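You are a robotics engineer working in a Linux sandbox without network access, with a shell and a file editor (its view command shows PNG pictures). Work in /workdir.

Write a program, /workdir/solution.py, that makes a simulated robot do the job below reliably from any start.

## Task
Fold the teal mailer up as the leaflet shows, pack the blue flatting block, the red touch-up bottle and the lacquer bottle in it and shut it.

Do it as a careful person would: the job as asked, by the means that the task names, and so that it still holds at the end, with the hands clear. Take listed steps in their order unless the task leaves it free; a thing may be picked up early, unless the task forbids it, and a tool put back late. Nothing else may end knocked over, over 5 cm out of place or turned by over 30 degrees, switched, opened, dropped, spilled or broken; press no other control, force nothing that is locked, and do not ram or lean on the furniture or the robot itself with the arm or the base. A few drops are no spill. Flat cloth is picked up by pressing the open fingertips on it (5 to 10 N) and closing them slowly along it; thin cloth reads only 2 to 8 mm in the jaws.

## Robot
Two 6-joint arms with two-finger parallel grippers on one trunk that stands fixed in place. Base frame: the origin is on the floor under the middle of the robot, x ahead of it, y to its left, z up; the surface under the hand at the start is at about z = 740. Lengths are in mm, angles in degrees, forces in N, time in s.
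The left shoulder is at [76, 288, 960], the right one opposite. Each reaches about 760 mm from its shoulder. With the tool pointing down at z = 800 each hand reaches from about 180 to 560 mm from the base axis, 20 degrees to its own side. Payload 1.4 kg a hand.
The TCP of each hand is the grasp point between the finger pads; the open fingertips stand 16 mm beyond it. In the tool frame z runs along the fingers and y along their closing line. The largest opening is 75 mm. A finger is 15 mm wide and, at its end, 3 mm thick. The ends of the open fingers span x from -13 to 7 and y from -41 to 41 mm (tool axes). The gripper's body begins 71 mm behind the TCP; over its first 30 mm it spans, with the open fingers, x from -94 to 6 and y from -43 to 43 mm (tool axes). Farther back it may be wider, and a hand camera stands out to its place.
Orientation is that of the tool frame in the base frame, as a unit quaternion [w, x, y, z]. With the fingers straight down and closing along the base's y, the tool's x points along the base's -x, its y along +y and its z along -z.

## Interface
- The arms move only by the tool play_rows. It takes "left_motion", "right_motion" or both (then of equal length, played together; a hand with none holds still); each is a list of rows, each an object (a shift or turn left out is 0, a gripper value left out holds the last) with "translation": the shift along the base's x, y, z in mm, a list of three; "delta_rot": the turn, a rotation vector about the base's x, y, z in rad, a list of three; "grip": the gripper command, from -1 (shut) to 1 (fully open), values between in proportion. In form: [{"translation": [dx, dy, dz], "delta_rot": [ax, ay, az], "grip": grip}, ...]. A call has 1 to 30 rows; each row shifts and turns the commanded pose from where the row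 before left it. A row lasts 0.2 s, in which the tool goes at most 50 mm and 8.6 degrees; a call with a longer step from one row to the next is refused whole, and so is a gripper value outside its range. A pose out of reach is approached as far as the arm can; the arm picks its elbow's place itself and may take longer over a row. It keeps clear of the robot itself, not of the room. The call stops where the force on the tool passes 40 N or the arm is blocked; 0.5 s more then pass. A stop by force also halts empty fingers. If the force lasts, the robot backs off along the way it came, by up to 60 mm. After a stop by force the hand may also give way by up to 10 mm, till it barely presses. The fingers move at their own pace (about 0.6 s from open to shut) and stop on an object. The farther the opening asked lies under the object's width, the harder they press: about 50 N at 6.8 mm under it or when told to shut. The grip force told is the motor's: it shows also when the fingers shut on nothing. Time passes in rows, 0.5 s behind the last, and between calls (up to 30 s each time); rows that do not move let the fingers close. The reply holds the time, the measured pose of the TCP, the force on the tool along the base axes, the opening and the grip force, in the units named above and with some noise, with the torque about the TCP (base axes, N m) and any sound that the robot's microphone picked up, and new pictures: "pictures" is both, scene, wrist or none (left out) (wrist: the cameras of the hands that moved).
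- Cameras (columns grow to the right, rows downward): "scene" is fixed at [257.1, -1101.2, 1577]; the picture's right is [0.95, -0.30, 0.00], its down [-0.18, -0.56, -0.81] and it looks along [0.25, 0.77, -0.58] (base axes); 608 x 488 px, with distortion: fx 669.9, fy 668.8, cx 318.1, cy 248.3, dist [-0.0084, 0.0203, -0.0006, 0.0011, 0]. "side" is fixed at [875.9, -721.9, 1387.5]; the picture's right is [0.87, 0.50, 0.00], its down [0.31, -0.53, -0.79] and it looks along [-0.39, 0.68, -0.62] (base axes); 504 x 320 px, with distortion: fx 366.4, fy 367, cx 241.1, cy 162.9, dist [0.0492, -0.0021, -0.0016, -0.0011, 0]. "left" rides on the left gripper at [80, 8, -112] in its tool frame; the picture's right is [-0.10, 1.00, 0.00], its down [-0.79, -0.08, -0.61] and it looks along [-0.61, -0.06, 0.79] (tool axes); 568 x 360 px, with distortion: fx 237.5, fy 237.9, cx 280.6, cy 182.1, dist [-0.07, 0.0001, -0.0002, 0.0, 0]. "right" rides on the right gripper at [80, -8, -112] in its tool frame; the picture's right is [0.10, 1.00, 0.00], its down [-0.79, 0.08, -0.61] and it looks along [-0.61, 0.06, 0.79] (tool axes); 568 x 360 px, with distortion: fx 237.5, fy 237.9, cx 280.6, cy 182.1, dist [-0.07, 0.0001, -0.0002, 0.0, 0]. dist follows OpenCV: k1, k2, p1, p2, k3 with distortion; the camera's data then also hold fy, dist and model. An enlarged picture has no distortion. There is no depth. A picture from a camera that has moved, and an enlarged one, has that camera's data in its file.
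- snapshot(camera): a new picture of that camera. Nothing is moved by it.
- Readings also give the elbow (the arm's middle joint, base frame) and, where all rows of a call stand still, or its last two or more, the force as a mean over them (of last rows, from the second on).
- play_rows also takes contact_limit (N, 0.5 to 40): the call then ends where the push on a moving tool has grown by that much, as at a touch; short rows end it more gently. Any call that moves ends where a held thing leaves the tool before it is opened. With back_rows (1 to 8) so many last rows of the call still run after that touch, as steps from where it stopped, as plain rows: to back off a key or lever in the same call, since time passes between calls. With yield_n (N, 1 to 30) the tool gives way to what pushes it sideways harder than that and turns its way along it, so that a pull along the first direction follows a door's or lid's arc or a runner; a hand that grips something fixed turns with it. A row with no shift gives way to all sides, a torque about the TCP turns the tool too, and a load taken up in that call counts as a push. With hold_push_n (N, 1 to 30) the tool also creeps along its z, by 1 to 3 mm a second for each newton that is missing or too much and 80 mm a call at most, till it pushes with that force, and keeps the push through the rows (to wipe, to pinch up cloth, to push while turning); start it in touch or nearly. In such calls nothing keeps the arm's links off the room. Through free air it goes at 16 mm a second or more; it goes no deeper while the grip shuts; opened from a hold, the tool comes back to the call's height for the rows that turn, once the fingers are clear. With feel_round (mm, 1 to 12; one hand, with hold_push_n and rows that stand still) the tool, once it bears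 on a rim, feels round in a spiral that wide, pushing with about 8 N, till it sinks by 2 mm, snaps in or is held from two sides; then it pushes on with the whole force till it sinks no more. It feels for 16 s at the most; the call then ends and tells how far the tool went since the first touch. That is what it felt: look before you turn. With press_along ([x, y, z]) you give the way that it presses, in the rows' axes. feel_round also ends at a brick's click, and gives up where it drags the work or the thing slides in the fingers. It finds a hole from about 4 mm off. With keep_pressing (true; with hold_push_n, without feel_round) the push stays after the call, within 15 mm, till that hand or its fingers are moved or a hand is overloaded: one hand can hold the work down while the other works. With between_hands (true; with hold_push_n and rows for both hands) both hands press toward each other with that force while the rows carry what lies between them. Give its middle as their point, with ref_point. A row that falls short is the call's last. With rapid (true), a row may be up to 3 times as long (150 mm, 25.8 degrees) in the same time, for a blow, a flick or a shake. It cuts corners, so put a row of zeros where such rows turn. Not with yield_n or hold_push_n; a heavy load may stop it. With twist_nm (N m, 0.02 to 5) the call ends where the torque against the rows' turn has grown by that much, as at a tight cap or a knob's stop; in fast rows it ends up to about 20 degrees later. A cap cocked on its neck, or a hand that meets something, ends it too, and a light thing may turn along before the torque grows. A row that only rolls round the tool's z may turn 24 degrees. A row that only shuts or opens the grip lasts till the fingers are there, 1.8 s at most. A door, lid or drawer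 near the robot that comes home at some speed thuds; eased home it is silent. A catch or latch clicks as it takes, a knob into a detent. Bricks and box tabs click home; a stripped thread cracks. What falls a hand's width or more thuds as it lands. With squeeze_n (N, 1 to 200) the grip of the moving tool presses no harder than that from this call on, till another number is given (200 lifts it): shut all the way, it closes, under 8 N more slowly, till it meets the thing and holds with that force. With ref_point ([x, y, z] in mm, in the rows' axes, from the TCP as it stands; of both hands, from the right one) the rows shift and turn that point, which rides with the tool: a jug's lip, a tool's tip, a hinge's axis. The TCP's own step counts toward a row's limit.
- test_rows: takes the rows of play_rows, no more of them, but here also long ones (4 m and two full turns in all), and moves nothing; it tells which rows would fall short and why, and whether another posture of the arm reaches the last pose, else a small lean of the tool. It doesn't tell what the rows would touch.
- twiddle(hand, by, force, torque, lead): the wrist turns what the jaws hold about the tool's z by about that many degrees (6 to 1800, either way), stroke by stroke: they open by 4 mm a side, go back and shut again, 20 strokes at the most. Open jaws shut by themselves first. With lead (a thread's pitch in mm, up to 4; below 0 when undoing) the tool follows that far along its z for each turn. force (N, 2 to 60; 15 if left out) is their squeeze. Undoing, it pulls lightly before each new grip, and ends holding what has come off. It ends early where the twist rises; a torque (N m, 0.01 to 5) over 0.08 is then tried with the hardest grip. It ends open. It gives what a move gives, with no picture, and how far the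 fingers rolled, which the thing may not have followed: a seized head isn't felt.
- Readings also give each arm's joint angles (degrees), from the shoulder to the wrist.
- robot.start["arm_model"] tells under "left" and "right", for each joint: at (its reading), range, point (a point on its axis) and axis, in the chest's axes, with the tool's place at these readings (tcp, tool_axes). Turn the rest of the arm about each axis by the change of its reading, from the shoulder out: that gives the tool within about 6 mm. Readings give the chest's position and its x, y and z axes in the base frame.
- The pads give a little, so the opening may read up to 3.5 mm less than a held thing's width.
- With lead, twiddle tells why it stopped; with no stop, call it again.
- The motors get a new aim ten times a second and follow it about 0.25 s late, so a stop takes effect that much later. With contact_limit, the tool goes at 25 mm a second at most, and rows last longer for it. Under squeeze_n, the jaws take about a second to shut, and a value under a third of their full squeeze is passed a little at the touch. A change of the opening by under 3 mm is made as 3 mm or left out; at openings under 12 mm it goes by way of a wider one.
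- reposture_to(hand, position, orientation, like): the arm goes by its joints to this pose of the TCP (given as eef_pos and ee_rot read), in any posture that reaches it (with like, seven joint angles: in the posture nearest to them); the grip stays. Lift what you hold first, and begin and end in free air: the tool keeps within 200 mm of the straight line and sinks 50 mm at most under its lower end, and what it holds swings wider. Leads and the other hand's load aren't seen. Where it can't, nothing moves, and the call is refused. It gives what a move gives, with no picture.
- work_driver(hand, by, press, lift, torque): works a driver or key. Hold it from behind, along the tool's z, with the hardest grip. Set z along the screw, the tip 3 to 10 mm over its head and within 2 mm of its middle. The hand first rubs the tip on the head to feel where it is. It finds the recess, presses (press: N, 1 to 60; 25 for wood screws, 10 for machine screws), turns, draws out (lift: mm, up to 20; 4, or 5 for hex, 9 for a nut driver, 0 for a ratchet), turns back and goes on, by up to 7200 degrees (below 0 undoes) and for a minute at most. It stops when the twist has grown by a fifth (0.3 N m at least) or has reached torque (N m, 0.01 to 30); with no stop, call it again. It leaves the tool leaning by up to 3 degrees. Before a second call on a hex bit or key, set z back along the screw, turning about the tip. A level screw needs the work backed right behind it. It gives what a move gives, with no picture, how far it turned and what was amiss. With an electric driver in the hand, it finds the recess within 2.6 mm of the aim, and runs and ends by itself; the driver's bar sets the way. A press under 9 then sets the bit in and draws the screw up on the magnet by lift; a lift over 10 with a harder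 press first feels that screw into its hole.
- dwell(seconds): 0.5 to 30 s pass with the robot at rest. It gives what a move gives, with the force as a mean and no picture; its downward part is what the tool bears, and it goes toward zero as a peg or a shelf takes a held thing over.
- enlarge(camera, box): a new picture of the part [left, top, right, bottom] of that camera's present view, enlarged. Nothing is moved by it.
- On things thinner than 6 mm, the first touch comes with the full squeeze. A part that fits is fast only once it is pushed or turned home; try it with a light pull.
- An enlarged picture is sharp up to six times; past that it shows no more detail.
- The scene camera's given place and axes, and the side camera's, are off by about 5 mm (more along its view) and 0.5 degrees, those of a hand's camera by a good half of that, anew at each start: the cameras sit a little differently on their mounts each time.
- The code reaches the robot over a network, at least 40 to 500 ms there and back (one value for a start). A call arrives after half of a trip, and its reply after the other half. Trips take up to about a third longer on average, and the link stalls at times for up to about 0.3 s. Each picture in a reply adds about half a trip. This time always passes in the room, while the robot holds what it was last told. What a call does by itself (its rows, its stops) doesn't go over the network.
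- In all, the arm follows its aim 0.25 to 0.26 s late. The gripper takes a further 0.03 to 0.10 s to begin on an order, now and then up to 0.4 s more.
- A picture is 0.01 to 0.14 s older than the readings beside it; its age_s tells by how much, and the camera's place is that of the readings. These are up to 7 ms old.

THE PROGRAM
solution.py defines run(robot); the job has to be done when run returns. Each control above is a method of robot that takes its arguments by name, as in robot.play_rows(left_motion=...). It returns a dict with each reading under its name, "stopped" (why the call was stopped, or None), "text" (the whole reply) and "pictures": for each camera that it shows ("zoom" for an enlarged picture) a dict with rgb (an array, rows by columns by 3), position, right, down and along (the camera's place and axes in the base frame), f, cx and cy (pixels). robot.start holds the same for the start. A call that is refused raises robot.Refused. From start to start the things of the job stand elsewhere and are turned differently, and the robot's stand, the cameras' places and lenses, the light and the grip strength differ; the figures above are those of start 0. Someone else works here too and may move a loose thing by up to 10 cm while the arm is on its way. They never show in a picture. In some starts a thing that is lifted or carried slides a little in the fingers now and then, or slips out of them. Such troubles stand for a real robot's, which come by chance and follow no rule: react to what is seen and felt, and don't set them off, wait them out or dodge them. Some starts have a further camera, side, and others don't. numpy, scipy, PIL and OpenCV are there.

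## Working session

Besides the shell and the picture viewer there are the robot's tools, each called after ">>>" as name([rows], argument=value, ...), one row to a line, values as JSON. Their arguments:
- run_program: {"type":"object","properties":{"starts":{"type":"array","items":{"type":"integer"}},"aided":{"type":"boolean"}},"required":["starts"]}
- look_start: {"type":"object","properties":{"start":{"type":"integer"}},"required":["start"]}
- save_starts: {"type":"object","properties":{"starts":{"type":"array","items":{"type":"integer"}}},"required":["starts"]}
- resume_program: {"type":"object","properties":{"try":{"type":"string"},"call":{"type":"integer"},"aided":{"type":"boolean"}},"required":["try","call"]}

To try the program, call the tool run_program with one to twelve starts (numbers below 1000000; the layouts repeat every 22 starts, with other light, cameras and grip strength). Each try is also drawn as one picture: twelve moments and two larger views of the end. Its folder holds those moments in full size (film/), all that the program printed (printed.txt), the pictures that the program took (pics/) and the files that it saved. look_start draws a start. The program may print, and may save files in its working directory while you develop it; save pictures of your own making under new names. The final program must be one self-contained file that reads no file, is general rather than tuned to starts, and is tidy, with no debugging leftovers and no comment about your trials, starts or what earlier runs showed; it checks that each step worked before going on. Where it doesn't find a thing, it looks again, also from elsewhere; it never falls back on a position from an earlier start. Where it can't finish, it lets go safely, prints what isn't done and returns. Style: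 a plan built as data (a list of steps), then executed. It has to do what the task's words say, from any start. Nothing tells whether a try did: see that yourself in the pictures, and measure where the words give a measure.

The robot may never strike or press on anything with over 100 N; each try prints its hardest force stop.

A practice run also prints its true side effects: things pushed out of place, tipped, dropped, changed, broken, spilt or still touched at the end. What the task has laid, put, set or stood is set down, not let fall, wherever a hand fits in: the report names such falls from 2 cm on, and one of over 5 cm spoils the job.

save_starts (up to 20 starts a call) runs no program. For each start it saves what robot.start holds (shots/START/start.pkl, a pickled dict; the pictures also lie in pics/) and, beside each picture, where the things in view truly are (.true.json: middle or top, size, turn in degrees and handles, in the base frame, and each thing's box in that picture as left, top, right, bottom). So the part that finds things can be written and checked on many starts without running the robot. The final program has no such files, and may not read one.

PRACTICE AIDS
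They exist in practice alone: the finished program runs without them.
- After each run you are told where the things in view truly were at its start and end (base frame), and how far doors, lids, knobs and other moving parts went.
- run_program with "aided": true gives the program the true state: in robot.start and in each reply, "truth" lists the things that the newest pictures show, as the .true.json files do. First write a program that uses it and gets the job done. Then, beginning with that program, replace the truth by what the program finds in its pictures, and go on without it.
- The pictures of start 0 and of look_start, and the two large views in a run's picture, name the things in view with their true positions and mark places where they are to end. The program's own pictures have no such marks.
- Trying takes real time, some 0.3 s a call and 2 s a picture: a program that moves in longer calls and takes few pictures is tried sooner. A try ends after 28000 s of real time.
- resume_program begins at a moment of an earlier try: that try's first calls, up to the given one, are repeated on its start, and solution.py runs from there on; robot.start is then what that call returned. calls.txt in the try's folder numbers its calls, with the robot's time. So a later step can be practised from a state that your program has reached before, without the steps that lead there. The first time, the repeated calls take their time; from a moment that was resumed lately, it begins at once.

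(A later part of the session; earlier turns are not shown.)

```bash
cd /workdir; cat src/f_steps.py src/g_walls.py
```

```text
# ---------------------------------------------------------------- steps
AHEAD = vec(1, 0, 0)
TOWARD_ROBOT = -AHEAD
NO_PUSH = np.zeros(3)
OVERHANG = 36


def rest_pose(hand):
    return vec(290, 330 * OUTWARD[hand], 960), tool(-UP, vec(0, 1, 0), TOWARD_ROBOT)


def reaching(arm, point, tilt, roll=0):
    """Fingers leaning away from the arm's base, the camera on the near side unless rolled."""
    out = unit([*(point - arm.base)[:2], 0])
    return tool(leaning(out, tilt), np.cross(UP, out), -out - UP) @ turn(UP, roll * OUTWARD[arm.name])


def steepest(arm, point, roll=0):
    """Fingertips at a point, leaning no more than the reach asks for."""
    for tilt in range(0, 61, 4):
        pose = tip_at(point, reaching(arm, point, tilt, roll))
        if arm.inverse(*pose)[1] > 12:
            return pose
    raise Trouble(f"the {arm.name} hand cannot reach {point.round()}")


def watching(arm, target, distance, tilt, roll):
    """A pose from which the hand's camera looks at a target."""
    R = reaching(arm, target, tilt, roll)
    return target - R @ (vec(80, 0, -112) + distance * vec(-0.61, 0, 0.79)), R


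def rest(rig, *hands):
    hands = hands or HANDS
    paths = {}
    for hand in hands:
        p, R = rig.arms[hand].aim
        paths[hand] = rig.line(hand, [(vec(p[0], p[1], max(p[2], 880)), R), rest_pose(hand)])
    rig.play(paths)
    for hand in hands:
        rig.recover(hand)


def find_blank(rig):
    """Look from the resting place, and from others if the blank is not seen well enough from there."""
    rest(rig)
    for x, y in [(None, None)] + LOOKOUTS:
        views = [rig.picture(hand) if x is None else look_out(rig, hand, x, max(y, 200)) for hand in HANDS]
        m, share = match_blank(views + [rig.picture("scene")])
        note("blank", m.state[[0, 1, 5]], share, truth_of("teal mailer"))
        if share > 0.65:
            rig.known.suppose({"x": (m["x"], 15), "y": (m["y"], 15), "z": (TABLE, 0), "yaw": (m["yaw"], 3)})
            rig.look("scene", tries=40)
            return
    raise Trouble("the blank is nowhere to be seen")


def calibrate(rig, first=True):
    for hand in HANDS:
        arm, count, shares = rig.arms[hand], 0, []
        rest(rig, OTHER[hand])
        for tilt, roll in ((0, 0), (20, 0), (15, 70), (35, 60), (15, -60)):
            for distance in (260, 320, 380, 440):
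                p, R = watching(arm, rig.mailer.at(0, 40), distance, tilt, roll)
                if p[2] > TABLE + 85 and arm.inverse(p, R)[1] > 8:
                    rig.move(hand, (p, R), gap=75)
                    if first and count < 3:
                        rig.known.fit_fingertips(rig.picture(hand))
                    rig.look(hand, tries=80 if first and count < 3 else 0)
                    shares.append(rig.shares[0])
                    count += 1
                    break
        note(hand, shares, rig.mailer.state[[0, 1, 5]], truth_of("teal mailer"))
    rest(rig)


def find_bench_edge(rig, hand="left"):
    R = tool(-UP, AHEAD, vec(0, OUTWARD[hand], 0))
    xs, ys = np.arange(178, 390.0), np.arange(-150, 150.0, 3)
    rig.edge = 330.0
    for _ in range(2):
        rig.move(hand, (vec(rig.edge + 30, 90 * OUTWARD[hand], 900), R))
        view = rig.picture(hand)
        pixels = view.project(np.dstack([*np.meshgrid(xs, ys), np.full((len(ys), len(xs)), TABLE)]))
        colour, usable = view.sample(view.image, pixels), view.shows(pixels) & (view.sample(view.teal, pixels) < 0.04)
        change = np.linalg.norm(np.log(colour[:, 6:] + 15) - np.log(colour[:, :-6] + 15), axis=2)
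        change = np.minimum(change, 0.6) * usable[:, 6:] * usable[:, :-6]
        profile = np.convolve(change.mean(0), np.ones(5) / 5, "same")
        rig.edge = float(xs[3 + profile.argmax()])
        note("edge", rig.edge, profile.max(), np.median(profile))
    rest(rig, hand)


def fingertip_at(arm, point):
    """Shut fingertips at a point, leaning no more than the reach asks for."""
    tilt = np.clip((np.linalg.norm((point - arm.base)[:2]) - 450) / 4, 0, 48)
    return tip_at(point, reaching(arm, point, tilt), CORNER)


def settle(rig, hand, goal, axes=(1, 1, 1), offset=TIP, within=2.0, tries=3, step=8):
    """The soft arm stops short: ask for more till a point of the hand is at its goal."""
    for _ in range(tries):
        miss = (goal - rig.arms[hand].tip(offset)) * axes
        if np.linalg.norm(miss) < within:
            break
        rig.shift(hand, miss * min(1, 20 / np.linalg.norm(miss)), step=step)


def trace(rig, hand, legs, most=28.0, **options):
    """Go through legs of (pose, gap) rows. What the fingertips lag by after one leg is made up for in the next."""
    arm, extra = rig.arms[hand], np.zeros(3)
    for leg in legs:
        rig.play({hand: [(p + extra, R) for (p, R), _ in leg]}, {hand: [gap for _, gap in leg]}, **options)
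        p, R = leg[-1][0]
        lag = p + R @ TIP - arm.tip()
        extra = extra + 0.8 * lag
        extra *= most / max(most, np.linalg.norm(extra))
        note("lag", lag @ rig.mailer.R, arm.gap), peek(rig, "scene")


def press_on(rig, hand, point, R, force=12, gap=0, hover=60):
    rig.move(hand, tip_at(point + hover * UP, R), gap=gap)
    rig.recover(hand)
    rig.move(hand, tip_at(point + 10 * UP, R), step=20)
    rig.move(hand, tip_at(point, R), step=4)
    rig.bear(hand, -force * UP, 6)


def lift_off(rig, hand, height=80):
    p, R = rig.arms[hand].pose()
    rig.move(hand, (p + 3 * UP, R), (p + 8 * UP, R), push=NO_PUSH)
    rig.shift(hand, (height - 8) * UP)


BALANCE = 55j
HULL = np.array([s * u + 1j * v for s in (-1, 1) for u, v in ((82, -114), (126, -100), (220, -44), (220, 44), (129, 182), (60, 262))])
PUSHES = [(s * u + 1j * v, s * du + 1j * dv) for s in (-1, 1) for u, v, du, dv in (
    (45, -114, 0, 1), (126.5, -80, -1, 0), (190, -45, 0, 1), (219.5, 22, -1, 0), (219.5, -22, -1, 0), (190, 45, 0, -1),
    (129.5, 168, -1, 0), (105, 191, -0.34, -0.94), (69.4, 232, -1, 0), (25, 267, 0, -1))]


def spin(degrees):
    return np.exp(1j * np.radians(degrees))


def off_the_blank(u, v):
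    """How far points lie outside the flat blank."""
    return np.minimum.reduce([np.maximum(np.abs(u) - half, np.abs(v - middle) - depth)
                              for half, middle, depth in ((220, 0, 50), (130, 44, 158), (70, 238, 29))])


def pushed(rig, middle, yaw, steps=26):
    """What pushing on an edge would do to the flat blank, 10 mm a step. Places on the bench are complex numbers here.

    For each push and step: where the fingertip is, the blank's middle and yaw, and the hand that can do it.
    """
    lever = np.repeat([point - BALANCE for point, _ in PUSHES], 3)
    normal = np.repeat([way for _, way in PUSHES], 3)
    way = 10 * normal * np.tile(spin(vec(-20, 0, 20)), len(PUSHES))
    rate = np.degrees((np.conj(lever) * way).imag / (135 ** 2 + np.abs(lever) ** 2))
    yaws = yaw + rate[:, None] * np.arange(steps + 1)
    contact = middle + spin(yaw) * lever[:, None] + np.cumsum(spin(yaws) * way[:, None], 1) - spin(yaw) * way[:, None]
    finger = contact - 6 * spin(yaws) * normal[:, None]
    finger[:, 0] -= 18 * spin(yaw) * normal
    middles = contact - spin(yaws) * lever[:, None]
    far = np.array([np.maximum.accumulate(np.abs(finger - complex(*rig.arms[hand].base[:2])), 1) for hand in HANDS])
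    hull = middles[..., None] + spin(yaws)[..., None] * (HULL - BALANCE)
    outside = np.maximum.reduce([170 - hull.real, hull.real - rig.edge - 460, np.abs(hull.imag) - 300]).max(2).clip(0)
    worse = np.maximum.accumulate((outside - outside[:, :1]).clip(0), 1)
    possible = (far.min(0) < 620) & (np.minimum.accumulate(finger.real, 1) > rig.edge + 18)
    for thing in rig.things:
        place = complex(*thing.p[:2])
        local = (place - middles) / spin(yaws) + BALANCE
        pushed_along = (20 + thing.size[0] / 2 - off_the_blank(local.real, local.imag)).clip(0)
        worse += np.maximum.accumulate((pushed_along - pushed_along[:, :1]).clip(0), 1)
        possible &= np.minimum.accumulate(np.abs(finger - place), 1) > 60
    effort = np.where(possible, 2 * worse + 0.4 * np.arange(steps + 1) + 0.1 * (far.min(0) - 500).clip(0), np.inf)
    return finger, middles, yaws, far.argmin(0), effort


def turn_blank(rig):
    """Push the flat blank round till its front faces the robot, a little way in from the edge of the bench."""
    goal = rig.edge + 114 + 55 + 35

    def miss(middle, yaw):
        return 2.5 * np.abs(wrap(yaw + 90)) + np.abs(middle - goal)

    for _ in range(12):
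        m = rig.mailer
        middle = complex(*m.at(0, BALANCE.imag)[:2])
        if abs(wrap(m["yaw"] + 90)) < 14 and -25 < (middle - goal).real < 70 and abs(middle.imag) < 50:
            return
        finger, middles, yaws, hands, effort = pushed(rig, middle, m["yaw"])
        now = miss(middles, yaws) + effort
        choices = []
        for push in np.argsort(now[:, 2:].min(1))[:30]:
            for n in {2 + now[push, 2:].argmin(), 8, 16}:
                after = pushed(rig, middles[push, n], yaws[push, n])
                then = (miss(*after[1:3]) + after[4]).min() + effort[push, n]
                choices.append((then + 0.4 * now[push, n], push, n))
        _, push, n = min(choices)
        hand = HANDS[hands[push, n]]
        arm, path = rig.arms[hand], [vec(z.real, z.imag, TABLE) for z in finger[push, :n + 1]]
        origin = middles[push, n] - spin(yaws[push, n]) * BALANCE
        note("stroke", hand, m.local(path[0]), path[0], path[-1], vec(origin.real, origin.imag, wrap(yaws[push, n])))
        rest(rig, OTHER[hand])
        touch_down(rig, {hand: path[0]})
        rig.move(hand, *[fingertip_at(arm, point - 4 * UP) for point in path[1:]], step=15)
        lift_off(rig, hand, 150)
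        for key, value, spread in (("x", origin.real, 8 + n), ("y", origin.imag, 8 + n), ("yaw", yaws[push, n], 3 + n / 2)):
            rig.known.expect(key, value, spread)
        rig.look("left", "right", "scene", tries=60)
    raise Trouble("the blank would not turn to face the robot")


def touch_down(rig, points):
    for height, step in ((60, 35), (10, 20), (-4, 4)):
        rig.play({hand: rig.line(hand, [fingertip_at(rig.arms[hand], point + height * UP)], step)
                  for hand, point in points.items()}, dict.fromkeys(points, 0))


def overhang_front(rig):
    """Both hands push on the side walls' far edges till the front wall stands out over the edge of the bench."""
    for _ in range(3):
        m = rig.mailer
        overhang = rig.edge - m.at(-45, -114)[0]
        note("overhang", overhang, m.state[[0, 1, 5]])
        if abs(overhang - OVERHANG) < 9 and abs(wrap(m["yaw"] + 90)) < 4:
            return
        starts = {hand: m.at(-185 * OUTWARD[hand], 45 + 24) for hand in HANDS}
        ends = {hand: vec(rig.edge - OVERHANG + 4 + 114 + 45, m["y"] + 185 * OUTWARD[hand], TABLE) for hand in HANDS}
        touch_down(rig, starts)
        level = max(min(point[0] for point in starts.values()), ends["left"][0])
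        for x in (level, ends["left"][0]):
            rig.play({h: rig.line(h, [fingertip_at(rig.arms[h], vec(x + 2, ends[h][1], TABLE - 4))], 8) for h in HANDS})
        for hand in HANDS:
            settle(rig, hand, ends[hand], (1, 0, 0), vec(8, 0, 16), within=1.5)
        rig.play({h: rig.line(h, [(rig.arms[h].pose()[0] + by, rig.arms[h].aim[1]) for by in (vec(8, 0, 6), vec(-60, 0, 140))]) for h in HANDS})
        for key, value, spread in (("x", rig.edge - OVERHANG + 114, 6), ("y", m["y"], 15), ("yaw", -90, 3)):
            rig.known.expect(key, value, spread)
        rig.look("left", "right", "scene", tries=30)
    raise Trouble("the blank would not slide to the edge of the bench")


def lower_tip(R, gap):
    """The inner corner of the lower fingertip, in the tool's axes."""
    return vec(0, -np.sign(R[2, 1]) * gap / 2, 16)


PINCH_U, PINCH_HEIGHT, PINCH_LEAN = -50, 27, 30


def pinch(rig, hand, closing=(), what="card"):
    """Shut the fingers, on the way through some poses, and check that they hold one thickness of card."""
    arm = rig.arms[hand]
    rig.play({hand: rig.line(hand, closing, 6) + [closing[-1] if closing else arm.aim] * 4}, {hand: 0})
    note("pinch", arm.gap)
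    if not 1 < arm.gap < 5:
        raise Trouble(f"the {hand} hand missed the {what}")


def draw_back(rig, hand, by=60):
    rig.shift(hand, -by * rig.arms[hand].aim[1][:, 2], step=15)


def lift_blank(rig):
    """Pressing on the overhang tips the blank up, so that the right hand gets a finger under the end of a side wall."""
    m, left = rig.mailer, rig.arms["left"]
    spot = m.at(-45, -105, CARD)
    R = tool(leaning(TOWARD_ROBOT, np.clip((228 - spot[0]) / 1.8, 0, 33)), m.v, -m.u)
    side = tool(leaning(-m.u, 62), UP, -m.v)

    def under(u, gap, height=7):
        return tip_at(m.at(u, 12, height), side, lower_tip(side, gap))

    rig.move("right", under(250, 44, 70), under(240, 44, 15), gap=44)
    press_on(rig, "left", vec(rig.edge + 14, spot[1], spot[2]), R, 5)
    level = left.tip()[2]
    rig.move("left", tip_at(vec(rig.edge + 14, spot[1], level + 14), R), tip_at(vec(*spot[:2], level + 14), R), push=NO_PUSH, step=12)
    settle(rig, "left", spot, (1, 1, 0))
    rig.shift("left", -14 * UP, step=4)
    settle(rig, "left", vec(0, 0, level - 0.3 * (rig.edge - left.tip()[0])), (0, 0, 1), within=1.2, tries=5, step=3)
    note("seesaw", level, left.tip(), rig.edge, left.force)
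    rig.move("right", under(236, 44), step=5)
    settle(rig, "right", m.at(236, 12, 7), offset=lower_tip(side, 44))
    rig.move("right", under(195, 44), step=8)
    pinch(rig, "right", [under(195, 3, 10)], "side wall")
    rig.shift("left", -14 * R[:, 2], step=5)
    draw_back(rig, "left", 110)
    rest(rig, "left")
    to = Mailer.lying(min(425, rig.edge + 175), 0, -90)
    pitch = turn(-to.u, 18)
    R = to.R @ m.R.T @ side
    rig.move("right", tip_at(to.at(190, 12, 22), R), tip_at(to.at(190, 12, 40), pitch @ R), step=15, swing=4)
    rig.known.suppose({"x": (to["x"], 8), "y": (0, 8), "z": (TABLE + 22, 8), "tilt x": (0, 4), "tilt y": (18, 4), "yaw": (-90, 4),
                       "back": (8, 4), "lid": (7, 4), "right outer": (8, 6), "right top": (10, 5), "right inner": (10, 5),
                       "left outer": (0, 4), "front": (0, 2)})
    rig.move("left", watching(left, to.at(-20, -40, 30), 300, 20, 60))
    rig.look("left", "scene", tries=40)


def wall_pose(m, crease, wall):
    """The pose that pinches the front wall, given a point on its crease and its angle from the bench."""
    level = unit([*m.v[:2], 0])
    up = unit(np.cross(np.cross(m.u, -level * cos(wall) + UP * sin(wall)), m.u))
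    return tip_at(crease + PINCH_HEIGHT * up, tool(-up * cos(PINCH_LEAN) + m.u * sin(PINCH_LEAN), np.cross(up, m.u), -m.u))


def take_front(rig):
    m = rig.mailer
    tip = m.on("front", PINCH_U, -49 - PINCH_HEIGHT)
    R = wall_pose(m, tip, 38)[1]
    rig.move("left", tip_at(tip - 65 * R[:, 2] + 40 * UP, R), tip_at(tip - 65 * R[:, 2], R), gap=56)
    rig.move("left", tip_at(tip, R), step=12)
    pinch(rig, "left", what="front wall")
    rig.grip("right", 40)
    draw_back(rig, "right", 28)
    rig.move("right", tip_at(m.on("right inner", 245, 12) + 110 * UP, tool(leaning(-m.u, 35), m.v + UP, -m.u)))


def swung(m, floor, wall, lift=0):
    """The pose that holds the front wall, with the floor raised about the back crease. Both angles from the bench."""
    return wall_pose(m, m.at(PINCH_U, 49 - 98 * cos(floor), CARD / 2 + 98 * sin(floor) + lift), wall)


def fold_back(rig):
    """Crease the back wall: it stays on the bench while the floor is swung over it by the front wall."""
    m, arm = Mailer.lying(342, -5, -77), rig.arms["left"]
    rig.move("left", swung(m, 22, 55), step=15, swing=4)
    press_on(rig, "right", m.at(50, 180, CARD), tool(leaning(-m.u + 0.2 * m.v, 35), m.v, -m.u), 14)
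    for floor, wall in ((40, 58), (65, 72), (90, 88), (120, 104)):
        along = -m.v * cos(floor) + UP * sin(floor)
        rig.move("left", swung(m, floor, wall), step=9, swing=5, push=3 * np.cross(along, m.u) - 2.5 * along)
    rig.move("left", swung(m, 100, 92, 2), swung(m, 80, 78, 2), swung(m, 65, 66, 2), step=12, push=NO_PUSH)
    lift_off(rig, "right", 20)
    rig.shift("right", 110 * m.u + 15 * m.v + 110 * UP)
    rest(rig, "right")
    m = Mailer.lying(max(400, rig.edge + 82), 0, -90)
    rig.move("left", swung(m, 45, 50, 18), swung(m, 15, 45, 8), swung(m, 0, 55), swung(m, 0, 104), step=15)
    rig.move("left", swung(m, 0, 54), step=15)
    rig.grip("left", 24)
    draw_back(rig, "left", 70)
    rig.known.suppose({key: (0, 0) for key in Mailer.KEYS})
    rig.known.suppose({"x": (m["x"], 8), "y": (m["y"], 8), "z": (TABLE, 0), "yaw": (-90, 3), "front": (48, 8), "back": (55, 8), "lid": (0, 4)})
    survey(rig)


def survey(rig, *hands, tries=30):
    """Draw the hands back to where their cameras see the whole mailer, and look."""
    hands = hands or HANDS
    poses = {hand: watching(rig.arms[hand], rig.mailer.at(-30 * OUTWARD[hand], 0, 45), 330, 5, 15) for hand in hands}
    rig.play({hand: rig.line(hand, [pose]) for hand, pose in poses.items()})
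    for hand in hands:
        rig.recover(hand)
    rig.look(*hands, "scene", tries=tries)


def moved(rig, by=5, **creases):
    """The mailer may have slid, and these creases are thought to rest at (angle, spread)."""
    rig.known.loosen(["x", "y"], by)
    rig.known.loosen(["yaw"], by / 2)
    rig.known.suppose({key.replace("_", " "): guess for key, guess in creases.items()})


def fold_front(rig):
    """Push the front wall well past upright, so that it springs back to about upright."""
    m = rig.mailer

    def against(angle, tilt, radius=45):
        point = m.at(-5, -49 - radius * cos(angle) - 4 * sin(angle), CARD / 2 + radius * sin(angle) - 4 * cos(angle))
        return tip_at(point, tool(leaning(m.v + 0.3 * m.u, tilt), m.v, -m.u))

    start = against(22, 35, 62)
    press_on(rig, "right", m.at(50, 24, CARD), tool(leaning(-m.u, 40), m.v, m.u), 16, hover=90)
    rig.move("left", (start[0] + 70 * UP - 30 * m.u, start[1]), start, gap=0)
    note(m.local(rig.arms["right"].tip()))
    rig.move("left", against(45, 35, 48), against(70, 35), against(90, 38), step=8, push=3.5 * m.v)
    rig.move("left", against(115, 44), against(135, 48), against(148, 50), step=6, push=6 * leaning(m.v, 30))
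    note(m.local(rig.arms["left"].tip()), rig.arms["left"].force, m.local(rig.arms["right"].tip())), peek(rig, "left", "scene")
    rig.wait(25)
    rig.move("left", against(135, 48), against(110, 44), against(80, 38), against(55, 35, 70), step=12, push=NO_PUSH)
    rig.shift("left", 90 * UP - 70 * m.u)
    lift_off(rig, "right", 100)
    moved(rig, front=(82, 6), back=(None, 3))
    survey(rig)


def press_back(rig):
    """Draw the standing lid forward, so that the back wall is bent well past upright too."""
    m, arm = rig.mailer, rig.arms["right"]

    def behind(angle, radius, off=6):
        return steepest(arm, m.at(15, 49 + radius * cos(angle) + off * sin(angle), radius * sin(angle) - off * cos(angle)))

    press_on(rig, "left", m.at(-178, 10, CARD), tool(leaning(m.u, 40), m.v, -m.u), 12)
    rig.move("right", behind(100, 255), behind(80, 255), behind(m["back"], 250, 25), gap=0)
    rig.move("right", behind(m["back"], 185, 45), step=15)
    rig.move("right", behind(72, 185, 25), behind(90, 180), behind(105, 165), behind(120, 140), step=12)
    rig.move("right", behind(135, 115), behind(147, 100), step=6, push=-2.5 * UP)
    note(m.local(arm.tip()), m.local(behind(147, 100)[0] + behind(147, 100)[1] @ TIP), arm.force), peek(rig, "scene", "left")
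    rig.wait(25)
    rig.move("right", behind(135, 115), behind(120, 140), behind(105, 165), behind(90, 185), behind(78, 190, 35), step=10, push=NO_PUSH)
    rig.move("right", behind(78, 250, 25))
    lift_off(rig, "left", 100)
    moved(rig, 3, back=(82, 6), lid=(3, 4))
    rig.move("right", behind(115, 260))
    survey(rig)


def hold_pose(m, hand, lean=30):
    """The pose that pinches the upright front wall, from the hand's own side."""
    inward = m.u * OUTWARD[hand]
    up = m.R[:, 2]
    return tip_at(m.at(-40 * OUTWARD[hand], -49, 29), tool(-up * cos(lean) + inward * sin(lean), m.v, -inward))


def hold_front(rig, hand):
    m = rig.mailer
    p, R = hold_pose(m, hand)
    out = -m.v * 35 * cos(m["front"])
    rig.move(hand, (p + out + 75 * UP, R), gap=40)
    rig.move(hand, (p + out, R), step=12)
    settle(rig, hand, p + out, offset=np.zeros(3))
    pinch(rig, hand, [(p, R)], "front wall")
    rig.bear(hand, -10 * UP)
    moved(rig, 3, front=(90, 2))


def let_go(rig, hand):
    rig.bear(hand, NO_PUSH, 3)
    rig.grip(hand, 36)
    rig.shift(hand, 75 * UP, step=15)


def fold_ear(rig, hand, wall):
    m, name, s, t = rig.mailer, f"{hand} {wall} ear", -OUTWARD[hand], 1 if wall == "back" else -1
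    hinge, arm = m.at(82.4 * s, t * (49 + 20 * cos(m[wall])), 15), rig.arms[hand]

    def along(angle):
        return s * m.u * cos(angle) - t * m.v * sin(angle)

    def against(angle, radius=33, off=4):
        R = tool(leaning(-s * m.u + m.v * (wall == "back") * angle / 450, 40), m.v, UP) @ turn(UP, -22 * s)
        return tip_at(hinge + radius * along(angle) - off * along(angle + 90), R)

    p, R = against(0, 33, 24)
    rig.move(hand, (p + 70 * s * m.u + 110 * UP - 90 * m.v * (wall == "back"), R), (p + 60 * s * m.u + 15 * UP, R), gap=0)
    rig.move(hand, (p, R), step=15)
    settle(rig, hand, p, offset=np.zeros(3), within=3)
    for angle in (30, 60, 90, 120, 145):
        rig.move(hand, against(angle - 15), against(angle), step=6, push=2 * along(angle + 90))
    settle(rig, hand, against(145)[0], offset=np.zeros(3), tries=2, step=4, within=3)
    note(m.local(arm.tip()), m.local(against(145)[0] + against(145)[1] @ TIP), m.local(rig.arms[OTHER[hand]].tip())), peek(rig, hand)
    rig.wait(15)
    rig.move(hand, against(120), against(90), against(55, 36), step=10, push=NO_PUSH)
    rig.shift(hand, 60 * s * m.u + 60 * UP)
    moved(rig, 3, **{name: (80, 10), wall: (None, 4)})
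    survey(rig, hand)
```

```bash
cd /workdir; cat src/h_sides.py src/i_lid.py
```

```text
def right_back(rig, hand):
    """Nudge the back wall upright by the lid's wing."""
    m, out = rig.mailer, -OUTWARD[hand] * rig.mailer.u
    R = tool(leaning(-out + 0.2 * m.v, 50), m.v, UP) @ turn(UP, 30 * OUTWARD[hand])

    def at(u, v):
        return tip_at(m.at(0, v, 118) + u * out, R)

    rig.move(hand, at(175, 0), at(165, 105), at(112, 105), gap=0)
    rig.move(hand, at(112, 42), step=10)
    peek(rig, hand)
    rig.move(hand, at(112, 75), step=6)
    rig.move(hand, at(175, 75), at(215, 0))
    moved(rig, 1, back=(85, 4))


def close_side(rig, hand):
    """Raise the outer wall, then roll the inner wall down over the ears till its tab is in the floor."""
    m, arm, holder = rig.mailer, rig.arms[hand], OTHER[hand]
    inward = OUTWARD[hand] * m.u
    foot = m.at(0, -8) - 87.2 * inward

    def upper_tip(across, height, lean, gap):
        R = turn(np.cross(inward, UP), lean) @ tool(leaning(m.v, 28), m.u, -m.v)
        return tip_at(foot + across * inward + height * UP, R, CORNER + vec(0, np.sign(R[:, 1] @ inward) * gap / 2, 0))

    level = rig.arms[holder].aim
    roll, pivot = turn(np.cross(UP, inward), 7), m.p + 86 * inward
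    rig.move(hand, upper_tip(-165, 90, 45, 0), upper_tip(-155, 25, 56, 0), gap=0)
    rig.move(holder, (pivot + roll @ (level[0] - pivot), roll @ level[1]), push=NO_PUSH, step=4, swing=2)
    rig.move(hand, upper_tip(-150, 9, 56, 0), step=6)
    settle(rig, hand, foot - 150 * inward + 9 * UP, offset=CORNER, within=3)
    rig.move(hand, upper_tip(-114, 9, 56, 0), upper_tip(-105, 32, 56, 0), step=8)
    rig.move(holder, level, push=-10 * UP, step=3, swing=2)
    rig.move(hand, *[upper_tip(-102 * cos(angle) - 3, 102 * sin(angle), 56, 0) for angle in range(30, 91, 15)], step=12)
    stages = [(-3, 100, 56, 0), (-3, 99, 56, 25), (-2, 98, 56, 50), (17, 96, 54, 50), (31, 86, 50, 49), (38, 70, 36, 46),
              (38, 53, 20, 40), (35, 36, 10, 36), (32, 12, -5, 36)]
    steps = np.vstack([np.linspace(a, b, 5)[1:] for a, b in zip(stages, stages[1:])])
    rig.play({hand: [upper_tip(*step) for step in steps]}, {hand: steps[:, 3]})
    note(m.local(arm.tip(CORNER)), arm.gap), peek(rig, holder)
    clicks = rig.clicks
    for squeeze in (6, 12, 20, 6, 12, 24):
        rig.play({hand: [upper_tip(across, 20, -7, across + 6) for across in (20, 15, 10, 10, 10)]}, {hand: 0}, squeeze_n=12)
        for harder in (15, 20, 28, 40):
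            if arm.gap > 14:
                rig.grip(hand, 0, squeeze_n=harder)
        note(m.local(arm.tip(CORNER)), arm.gap), peek(rig, holder)
        rig.move(hand, upper_tip(12, 28, -7, 18), gap=17, step=8)
        rig.grip(hand, 0, squeeze_n=squeeze)
        rig.move(hand, upper_tip(10, 12, -7, 16), step=2, push=-(1.1 * squeeze + 2) * UP)
        rig.bear(hand, NO_PUSH, 3)
        note(m.local(arm.tip(CORNER)), arm.gap), peek(rig, holder)
        if rig.clicks > clicks:
            break
        rig.grip(hand, 18)
    else:
        raise Trouble(f"the {hand} wall's tab would not click into the floor")
    slid = (arm.tip() - m.at(-82.4 * OUTWARD[hand], 0)) @ m.u * m.u
    rig.known.suppose({"x": (m["x"] + slid[0], 3), "y": (m["y"] + slid[1], 3)})
    rig.grip(hand, 30, squeeze_n=200)
    rig.shift(hand, 65 * UP - 10 * m.v, step=15)
    moved(rig, 3, **{f"{hand} {name}": (90, 3) for name in ("outer", "top", "inner", "front ear", "back ear")}, back=(88, 2))


def seat_side(rig, hand):
    """Press on top of a side wall, so that its tab goes right home."""
    m, arm = rig.mailer, rig.arms[hand]
    top, inward = m.at(-80 * OUTWARD[hand], -8, 68), OUTWARD[hand] * m.u
    R = tool(-UP, m.v, -inward)
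    rig.move(hand, tip_at(top + 40 * UP, R), tip_at(top + 12 * UP, R), gap=30)
    settle(rig, hand, top + 10 * UP, within=1.5)
    rig.shift(hand, -10 * UP, step=4)
    rig.bear(hand, 3 * inward - 22 * UP, 12)
    note(m.local(arm.tip()), arm.force), peek(rig, OTHER[hand])
    rig.bear(hand, NO_PUSH)
    lift_off(rig, hand, 60)
def stand_by(rig, hand):
    """Watch the box from the side, out of the other hand's way."""
    rig.move(hand, watching(rig.arms[hand], rig.mailer.at(-50 * OUTWARD[hand], 25, 70), 410, 15, 0))


def fold_wing(rig, hand, deepest=152):
    m, s, arm = rig.mailer, -OUTWARD[hand], rig.arms[hand]

    def along(angle):
        return s * m.u * cos(angle) - m.v * sin(angle)

    def against(angle, radius=41, off=4):
        R = tool(leaning(-s * m.u + m.v * (0.1 + angle / 400), 50), m.v, UP) @ turn(UP, -25 * s)
        return tip_at(m.at(74.4 * s, 49, 116) + radius * along(angle) - off * along(angle + 90), R)

    p, R = against(0, 44, 26)
    rig.move(hand, (p + 80 * s * m.u + 20 * UP - 90 * m.v, R), (p + 60 * s * m.u, R), gap=0)
    rig.move(hand, (p, R), step=15)
    settle(rig, hand, p, offset=np.zeros(3), within=3)
    for angle in np.linspace(deepest / 5, deepest, 5):
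        rig.move(hand, against(angle - 16), against(angle), step=6, push=2 * along(angle + 90))
    settle(rig, hand, against(deepest)[0], offset=np.zeros(3), tries=2, step=4, within=3)
    note(m.local(arm.tip()), m.local(against(deepest)[0] + against(deepest)[1] @ TIP)), peek(rig, hand, "scene")
    rig.wait(15)
    rig.move(hand, against(130), against(95), against(55, 44), step=10, push=NO_PUSH)
    rig.shift(hand, 60 * s * m.u + 30 * UP - 30 * m.v)
    moved(rig, 3, **{f"{hand} wing": (88, 10)}, lid=(0, 5))
    survey(rig, hand)


def forward(m, angle):
    """The direction that is tipped so far from upright toward the box's front."""
    return UP * cos(angle) - m.v * sin(angle)


def along_lid(m, lid, radius=94.6):
    return m.at(-8, 49, 66.5) + radius * forward(m, lid)


def fold_tuck(rig):
    """Pinch the tuck flap and tip it forward, bearing down on the lid so that the box stays put."""
    m, arm = rig.mailer, rig.arms["right"]

    def holding(angle, lid, radius=22):
        up = forward(m, angle)
        return tip_at(along_lid(m, lid) + radius * up, tool(-up * cos(23) - m.u * sin(23), np.cross(up, m.u), m.u))

    lid = m["lid"]
    stand_by(rig, "left")
    rig.move("right", holding(30, lid, 110), holding(8, lid, 75), gap=50)
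    rig.move("right", holding(4, lid), step=12)
    settle(rig, "right", holding(4, lid)[0], offset=np.zeros(3), within=3)
    pinch(rig, "right", what="tuck flap")
    rig.move("right", holding(8, lid + 4), step=2, push=-5 * UP)
    rig.move("right", *[holding(angle, lid + 3) for angle in range(24, 85, 12)], step=8, swing=5)
    note(m.local(arm.tip()), arm.force), peek(rig, "scene")
    rig.wait(20)
    rig.move("right", holding(65, lid + 2), holding(48, lid), step=8, swing=6, push=NO_PUSH)
    rig.grip("right", 30)
    rig.move("right", holding(48, lid, 100), step=15)
    moved(rig, 5, tuck=(45, 8), lid=(0, 5))
    survey(rig, "right")


def spanning(m, tips):
    """The right hand's pose and opening that put its fingertips at two points."""
    closing = unit(tips[0] - tips[1])
    R = tool(np.cross(m.u, closing) * cos(25) - m.u * sin(25), closing, m.u)
    return tip_at(tips.mean(0), R, CORNER), np.linalg.norm(tips[0] - tips[1])


def straddle(rig, stages):
    """Lower the open right hand to the first pair of fingertip places, then take it through the others."""
    m = rig.mailer
    (p, R), gap = spanning(m, stages[0])
    rig.move("right", (p + 42 * UP - 60 * m.v + 70 * m.u, R), (p + 42 * UP + 30 * m.u, R), (p + 30 * UP, R), gap=gap)
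    settle(rig, "right", p + 22 * UP, offset=np.zeros(3))
    trace(rig, "right", [[spanning(m, tips) for tips in np.linspace(a, b, 5)[1:]]
                         for a, b in zip([stages[0] + 22 * UP, *stages], stages)])


def back_up(rig):
    """Stand the left hand's fingertips behind the back wall, so that the box cannot slide away."""
    m = rig.mailer

    def at(u, v, w, round_by):
        return tip_at(m.at(u, v, w), tool(leaning(m.u - round_by * m.v, 50), UP + 0.1 * m.v, -m.v), CORNER)

    rig.move("left", at(-170, 0, 110, -0.1), at(-150, 78, 60, -0.05), at(-60, 78, 35, 0.05), at(-10, 70, 28, 0.14), gap=0)
    settle(rig, "left", m.at(-10, 62, 28), offset=CORNER)
    rig.shift("left", -12 * m.v, step=3)
    note(m.local(rig.arms["left"].tip(CORNER)))
    moved(rig, 3)
    rig.look("right", "scene")


def shut_lid(rig):
    """Straddle the tuck's crease, which bends the flap right in, and bring the lid down like that."""
    m = rig.mailer

    def on_tuck(lid, tuck, radius):
        return along_lid(m, lid) + radius * forward(m, lid + tuck) + 1.5 * forward(m, lid + tuck - 90)

    def on_lid(lid, radius=56):
        return along_lid(m, lid, radius) - 1.5 * forward(m, lid + 90)

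    def level(near):
        return near, near + (53 - m.local(near)[1]) * m.v

    stages = [level(on_tuck(m["lid"] - 2, m["tuck"], 40)), level(on_tuck(2, 72, 42)), (on_tuck(8, 97, 45), on_lid(8, 84))]
    stages += [(on_tuck(lid, tuck, near), on_lid(lid, far)) for lid, tuck, near, far in (
        (22, 110, 46, 68), (37, 115, 46, 60), (50, 118, 46, 57), (60, 118, 40, 56), (70, 112, 28, 56))]
    stages += [(m.at(-8, v, w), on_lid(lid)) for lid, v, w in ((78, -56, 74), (85, -68, 72), (91, -72, 68))]
    straddle(rig, np.array(stages))
    rig.bear("right", -8 * UP)
    peek(rig, "scene")
    rig.wait(25)
    lift_off(rig, "right", 60)
    peek(rig, "scene")
    rig.shift("left", 20 * m.v)
    rig.wait(20)
    peek(rig, "scene")
```

```bash
cd /workdir; cat src/j_things.py src/y_*.py src/z_dev.py
```

```text
# ---------------------------------------------------------------- the things to pack
LOOKOUTS = [(470, 300), (520, 110), (400, 450), (640, 300), (330, 170), (480, -60)]
WAITING_PLACES = {"left": [(x, y) for x in range(330, 571, 40) for y in (440, 490, 540)],
                  "right": [(590, -335), (600, -350), (585, -320)]}
SLOTS = {"block": (31, 2, 29), "rear": (-36, 22, 39), "front": (-26, -14, 21)}
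SEEN = 0.42


def look_out(rig, hand, x, y):
    """A picture of the bench round a point on the hand's own side, from high up."""
    arm, point = rig.arms[hand], vec(x, y * OUTWARD[hand], TABLE)
    poses = [watching(arm, point, distance, tilt, 0) for tilt in (0, 12) for distance in (400, 450, 350)]
    rig.move(hand, next((pose for pose in poses if arm.inverse(*pose)[1] > 8), rest_pose(hand)), gap=75)
    return rig.picture(hand)


def spot(rig, thing, view, near=None):
    likeness, p, R = thing.match(view, near)
    note("  spot", thing.colour, view.name, likeness, p, R is not None and bearing(R[:, 0]), R is not None and R[2, 2] > 0.9, truth_of(thing.name))
    if likeness > SEEN:
        thing.p, thing.R = p, R
    return likeness > SEEN


def find_things(rig, *things):
    """Look for them from one place after another."""
    missing = list(things or rig.things)
    for hand in HANDS:
        for x, y in LOOKOUTS:
            if any(thing.hand == hand for thing in missing):
                view = look_out(rig, hand, x, y)
                missing = [thing for thing in missing if thing.hand != hand or not spot(rig, thing, view)]
        if any(thing.hand == hand for thing in things or rig.things):
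            rest(rig, hand)
    if missing:
        raise Trouble(f"the {missing[0].name} is nowhere to be seen")


def holding(thing, foot, way, pitch):
    """The pose that holds a thing which stands at a point, the fingers pointing down and that way."""
    R = tool(leaning(heading(way), pitch), heading(way + 90), -heading(way))
    return tip_at(foot + 3 * heading(way) + (13 if thing.round else 9) * UP, R)


def raised(pose, height):
    return pose[0] + height * UP, pose[1]


def room(rig, thing, poses, gap):
    """How far the hand and what it holds keep from the other things."""
    balls = np.array([(0, 0, 12, thing.size.max() / 2), (80, 0, -112, 24)] + [
        (x, side * (gap / 2 + y), z, radius) for side in (-1, 1) for x, y, z, radius in ((0, 2, 8, 9), (-8, 6, -14, 15))])
    middles = np.array([p + balls[:, :3] @ R.T for p, R in poses])
    return min([(np.linalg.norm(middles - other.p, axis=2) - balls[:, 3]).min() - 0.58 * other.size.max()
                for other in rig.things if other is not thing and not other.packed], default=99)


def best_hold(rig, thing, pitches):
    """(merit, way, pitch); a merit below zero means out of reach or no room."""
    arm, foot = rig.arms[thing.hand], vec(*thing.p[:2], TABLE)
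    out = bearing(foot - arm.base)
    axis = thing.R[:, 2 if thing.round else 0]
    ways = out + np.arange(-60, 61, 20) if abs(axis[2]) > 0.9 else bearing(axis) + vec(0, 180)
    choices = []
    for pitch in pitches:
        for way in ways:
            pose = holding(thing, foot, way, pitch)
            reach = min(arm.inverse(*pose)[1], arm.inverse(*raised(pose, 70))[1]) - 5
            merit = min(reach, room(rig, thing, [pose], thing.size[1] + 26), 14)
            choices.append((merit - (merit > 5) * (abs(wrap(way - out)) + pitch) / 40, way, pitch))
    return max(choices)


def take(rig, thing, pitches):
    """Hover over a thing till it is seen to stay where it is, then grip it. Gives the pitch of the hand."""
    hand, arm, width = thing.hand, rig.arms[thing.hand], thing.size[1]
    for _ in range(8):
        merit, way, pitch = best_hold(rig, thing, pitches)
        if merit < -4:
            raise Trouble(f"the {hand} hand cannot get at the {thing.name}")
        before, axis = thing.p, thing.R[:, 0]
        rig.move(hand, raised(holding(thing, vec(*before[:2], TABLE), way, pitch), 70), gap=width + 26, squeeze_n=200)
        rig.recover(hand)
        view = rig.picture(hand)
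        keep(rig, view)
        if not spot(rig, thing, view, before):
            find_things(rig, thing)
            continue
        if np.linalg.norm(thing.p - before) > 8:
            continue
        pose = holding(thing, vec(*thing.p[:2], TABLE), best_hold(rig, thing, [pitch])[1], pitch)
        rig.move(hand, raised(pose, 50), raised(pose, 8), step=15)
        settle(rig, hand, pose[0], offset=np.zeros(3))
        rig.grip(hand, 0, squeeze_n=25)
        note("  gap", arm.gap, arm.tip())
        if width - 6 < arm.gap < width + 4:
            return pitch
        release(rig, thing, width + 26)
    raise Trouble(f"the {hand} hand kept missing the {thing.name}")


def release(rig, thing, gap, by=70 * UP):
    rig.grip(thing.hand, gap, squeeze_n=200)
    rig.shift(thing.hand, by, step=14)


def carry(rig, thing, route, goal):
    """Take a held thing along a route and set it down. False if it slipped out on the way."""
    hand, arm = thing.hand, rig.arms[thing.hand]

    def held():
        return arm.gap > thing.size[1] - 8 and "left the tool" not in (rig.stopped or "")

    if rig.move(hand, *route, step=25) and held():
        settle(rig, hand, route[-1][0], (1, 1, 0), np.zeros(3))
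        if held() and rig.move(hand, raised(goal, 8), step=10):
            settle(rig, hand, raised(goal, 4)[0], offset=np.zeros(3))
            rig.shift(hand, -6 * UP, step=3)
    if held() and np.linalg.norm(arm.pose()[0] - goal[0]) < 15:
        return True
    note("  SLIP", arm.gap, arm.tip(), rig.stopped)
    if held():
        raise Trouble(f"the {hand} hand was stopped with the {thing.name}")
    thing.p = vec(*arm.tip()[:2], thing.p[2])
    release(rig, thing, 75, max(0, TABLE + 110 - arm.tip()[2]) * UP)
    return False


def over_the_bench(rig, thing, goal):
    """A route to above a pose: just clear of the bench, or high if other things stand in between."""
    start = rig.arms[thing.hand].aim
    low = [raised(start, 12), (vec(*goal[0][:2], start[0][2] + 12), goal[1])]
    clear = room(rig, thing, rig.line(thing.hand, low, 15), thing.size[1]) > 10
    return low if clear else [raised(pose, 45) for pose in low]


def in_the_way(rig, thing):
    x, y = thing.p[0], thing.p[1] * OUTWARD[thing.hand]
    aside = y > 420 if thing.round else y > 385 or (x > 570 and y > 305)
    pitches = [pitch for name, (*_, pitch) in SLOTS.items() if (name == "block") != thing.round]
    return not aside or min(best_hold(rig, thing, [pitch])[0] for pitch in pitches) < 3


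def clear_bench(rig):
    """Move the things to where neither the blank nor the hands will pass."""
    for thing in sorted(rig.things, key=lambda thing: -thing.p[1]):
        hand, arm = thing.hand, rig.arms[thing.hand]
        places = np.array([vec(x, y, TABLE) for x, y in WAITING_PLACES[hand] if x > rig.edge + 70])
        others = np.array([other.p for other in rig.things if other is not thing])
        places = places[(off_the_blank(*rig.mailer.local(places).T[:2]) > 55) & (np.linalg.norm(places[:, None] - others, axis=2).min(1) > 105)]
        for _ in range(4):
            if not len(places) or not in_the_way(rig, thing):
                break
            foot = min(places, key=lambda place: np.linalg.norm(place - thing.p) + abs(place[1]))
            rest(rig, OTHER[hand])
            pitch = take(rig, thing, (24, 36, 48, 56))
            goal = holding(thing, foot, bearing(foot - arm.base), pitch)
            start = arm.aim[1]
            if carry(rig, thing, over_the_bench(rig, thing, goal), goal):
                thing.p, thing.R = vec(*foot[:2], thing.p[2]), goal[1] @ start.T @ thing.R
                release(rig, thing, thing.size[1] + 22)
                note("  parked", thing.p)
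                if not spot(rig, thing, rig.picture(hand), thing.p):
                    find_things(rig, thing)
    rest(rig)


def pack(rig, index, slot):
    thing, (u, v, pitch) = rig.things[index], SLOTS[slot]
    hand = thing.hand
    for _ in range(4):
        take(rig, thing, [pitch])
        m = rig.mailer

        def at(u, v, w):
            return holding(thing, m.at(u, v, w), bearing(m.v), pitch)

        beside = -185 * OUTWARD[hand]
        route = over_the_bench(rig, thing, at(beside, -25, 0)) + [at(beside, -25, 86), at(u, v - 22, 86), at(u, v, 72)]
        if carry(rig, thing, route, at(u, v, CARD)):
            release(rig, thing, thing.size[1] + 7, 85 * UP - 10 * m.v)
            thing.p, thing.packed = m.at(u, v, CARD + thing.height() / 2), True
            peek(rig, hand), note(truth_of(thing.name), truth_of("teal mailer"))
            rig.move(hand, at(beside, -40, 110))
            return
    raise Trouble(f"the {thing.name} kept slipping")
def trust(rig): rig.known.trust_cameras(); rig.loud = 1
def dev_plan():
    return [(find_blank,), (calibrate,), (trust,), (find_bench_edge,), (find_things,), (clear_bench,), (turn_blank,), (clear_bench,), (overhang_front,), (lift_blank,), (take_front,), (fold_back,), (fold_front,), (press_back,),
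            (hold_front, "right"), (fold_ear, "left", "front"), (fold_ear, "left", "back"), (let_go, "right"),
            (survey,), (hold_front, "left"), (fold_ear, "right", "front"), (fold_ear, "right", "back"), (right_back, "right"), (close_side, "right"), (survey, "right"), (let_go, "left"),
            (survey,), (seat_side, "right"), (survey,), (hold_front, "right"), (close_side, "left"), (survey, "left"), (let_go, "right"), (survey,), (seat_side, "left"), (survey,),
            (rest, "left"), (pack, 0, "block"), (rest, "right"), (pack, 1, "rear"), (pack, 2, "front"), (survey,),
            (hold_front, "right"), (fold_wing, "left"), (let_go, "right"), (survey,), (hold_front, "left"), (fold_wing, "right"), (let_go, "left"), (survey,),
            (fold_tuck,), (back_up,), (shut_lid,)]
FINE=0; ONLY=[]
# ---------------------------------------------------------------- DEV ONLY
import os, pickle, traceback
np.set_printoptions(precision=1, suppress=True, linewidth=220, legacy='1.25')
_log = open('log.txt', 'w'); TRUTH = {}
def _fmt(x):
    if isinstance(x, (float, np.floating)): return '%.2f' % x if abs(x) < 2 else '%.1f' % x
    if isinstance(x, (list, tuple)): return '[' + ' '.join(_fmt(y) for y in x) + ']'
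    if isinstance(x, dict): return '{' + ' '.join(f'{k}:{_fmt(v)}' for k, v in x.items()) + '}'
    return ' '.join(str(x).split())
def note(*a): print(*[_fmt(x) for x in a], file=_log, flush=True)
def _short(n):
    n = n[12:].replace(' wall top', ' top').replace(' wall', '').replace('lid wing', 'wing').replace(' flap', ''); return n
class Spy:
    def __init__(s, robot, n=0): s.r = robot; s.n = n; s.start = robot.start; s.Refused = robot.Refused; s.fresh = {}; s.note(robot.start)
    def note(s, r):
        for l in r.get('text', '').split('\n'):
            if l and not l.startswith(('time', 'left_', 'right_', 'chest', 'left joints allow', 'right joints allow', 'taken', 'mean')) and 'times; it has' not in l and 'stops so far' not in l: note('  #', s.n, l[:260])
        for t in r.get('truth') or []:
            if isinstance(t, dict) and ('bottle' in t['name'] or 'block' in t['name']) and t['name'] in TRUTH and np.linalg.norm(np.subtract(t['centre'], TRUTH[t['name']]['centre'])) > 4: note('  ! moved', s.n, t['name'][:7], TRUTH[t['name']]['centre'], t['centre'], t['tilt'])
            if isinstance(t, dict): TRUTH[t['name']] = s.fresh[t['name']] = t
    def __getattr__(s, name):
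        def call(**k):
            s.n += 1
            try: r = getattr(s.r, name)(**k)
            except s.Refused as e: note('  # REFUSED', s.n, str(e)[:260]); raise
            s.note(r); s.last = r; return r
        return call
def truth_of(n):
    t = TRUTH.get(n); return 'T%s y%s t%s' % ([round(x) for x in t['centre']], t['yaw'], t['tilt']) if t else ''
def keep(rig, v):
    _save(rig, v, False); pickle.dump(dict(image=v.image.astype(np.uint8), p=v.p, R=v.R, f=v.f, c=v.centre, dist=v.dist, truth=dict(rig.robot.fresh)), open('i%03d.pkl' % rig.robot.n, 'wb'))
def _abbr(n): return ''.join(w[0] for w in n.split()).upper() if ' ' in n else n
def truth_line(rig):
    f = rig.robot.fresh; m = f.get('teal mailer')
    return ('%s y%s t%s ' % (m['centre'], m['yaw'], m['tilt']) if m else '') + ' '.join('%s=%.*f' % (_abbr(_short(n)), FINE, t['now']) for n, t in sorted(f.items()) if 'now' in t and abs(t['now']) > 1.5 and (not ONLY or _abbr(_short(n)) in ONLY))
def _save(rig, v, overlay):
    k = 1.0 if v.size[0] > 560 else 1.2
    im = cv2.resize(v.image[..., ::-1].clip(0, 255).astype(np.uint8), None, fx=k, fy=k)
    if overlay:
        e = expected_edges(rig.mailer.frames(), v); d, ok = find_edges(v, e, 3)
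        for p, o in zip(e['pixel'], ok): cv2.circle(im, (round(k * p[0]), round(k * p[1])), 1, (0, 255, 255) if o else (0, 0, 255), -1)
    cv2.imwrite('v%03d_%s.jpg' % (rig.robot.n, v.name), im)
def _keep(rig, views, before=None):
    arms = rig.arms
    pickle.dump(dict(views=views, x=before or (rig.known.x, rig.known.cov), truth=dict(rig.robot.fresh), arms=arms), open('k%03d.pkl' % rig.robot.n, 'wb'))
def peek(rig, *cams, half=230.):
    rig.robot.fresh = {}
    for c in cams: _save(rig, rig.picture(c, rig.mailer.at(0, 20, 50), half), False)
    note('   peek', rig.robot.n, truth_line(rig))
_look = Rig.look
def _dev_look(rig, *cams, **k):
    rig.robot.fresh = {}; views = _look(rig, *cams, **k); m = rig.mailer
    if getattr(rig, 'loud', 0):
        for v in views: _save(rig, v, True)
        note('   look', rig.robot.n, rig.shares, m.state[:6], ' '.join('%s=%.0f' % (_abbr(n), m[n]) for n in CREASES if abs(m[n]) > 1.5), '| true', truth_line(rig))
        if max(rig.shares) < 0.15: raise Trouble('lost')
    return views
Rig.look = _dev_look
def _dump(rig, name):
    r, rig.robot = rig.robot, None
    import copyreg, io
    class P(pickle.Pickler):
        def reducer_override(s, o):
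            if type(o) in (Rig, Arm, Estimate, View, Mailer, Thing): return (object.__new__, (object,)) if 0 else (dict, (), None, None, iter([('__cls__', type(o).__name__)] + list(vars(o).items())))
            return NotImplemented
    P(open(name, 'wb')).dump((rig, r.n, TRUTH)); rig.robot = r
def _revive(o, seen):
    if id(o) in seen: return seen[id(o)]
    if isinstance(o, dict):
        if '__cls__' in o:
            x = seen[id(o)] = object.__new__(globals()[o['__cls__']]); vars(x).update({k: _revive(v, seen) for k, v in o.items() if k != '__cls__'}); return x
        x = seen[id(o)] = {}; x.update({k: _revive(v, seen) for k, v in o.items()}); return x
    if isinstance(o, list): return [_revive(v, seen) for v in o]
    return o
def run(robot):
    first = 0
    if RESUME:
        first = RESUME[1]; d, n, t = pickle.load(open('../%s/ck%d.pkl' % RESUME, 'rb')); rig = _revive(d, {}); TRUTH.update(t); rig.robot = Spy(robot, n); vars(rig).setdefault('clicks', 0); [vars(a).setdefault('push', np.zeros(3)) for a in rig.arms.values()]
    else: rig = Rig(Spy(robot))
    plan = dev_plan()
    try:
        for i, (step, *args) in list(enumerate(plan))[first:LAST]:
            note('== step', i, step.__name__, args, 'call', rig.robot.n); _dump(rig, 'ck%d.pkl' % i); step(rig, *args)
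        note('== end', i + 1, 'call', rig.robot.n); _dump(rig, 'ck%d.pkl' % (i + 1))
    except Exception: note(traceback.format_exc()[-900:])
```

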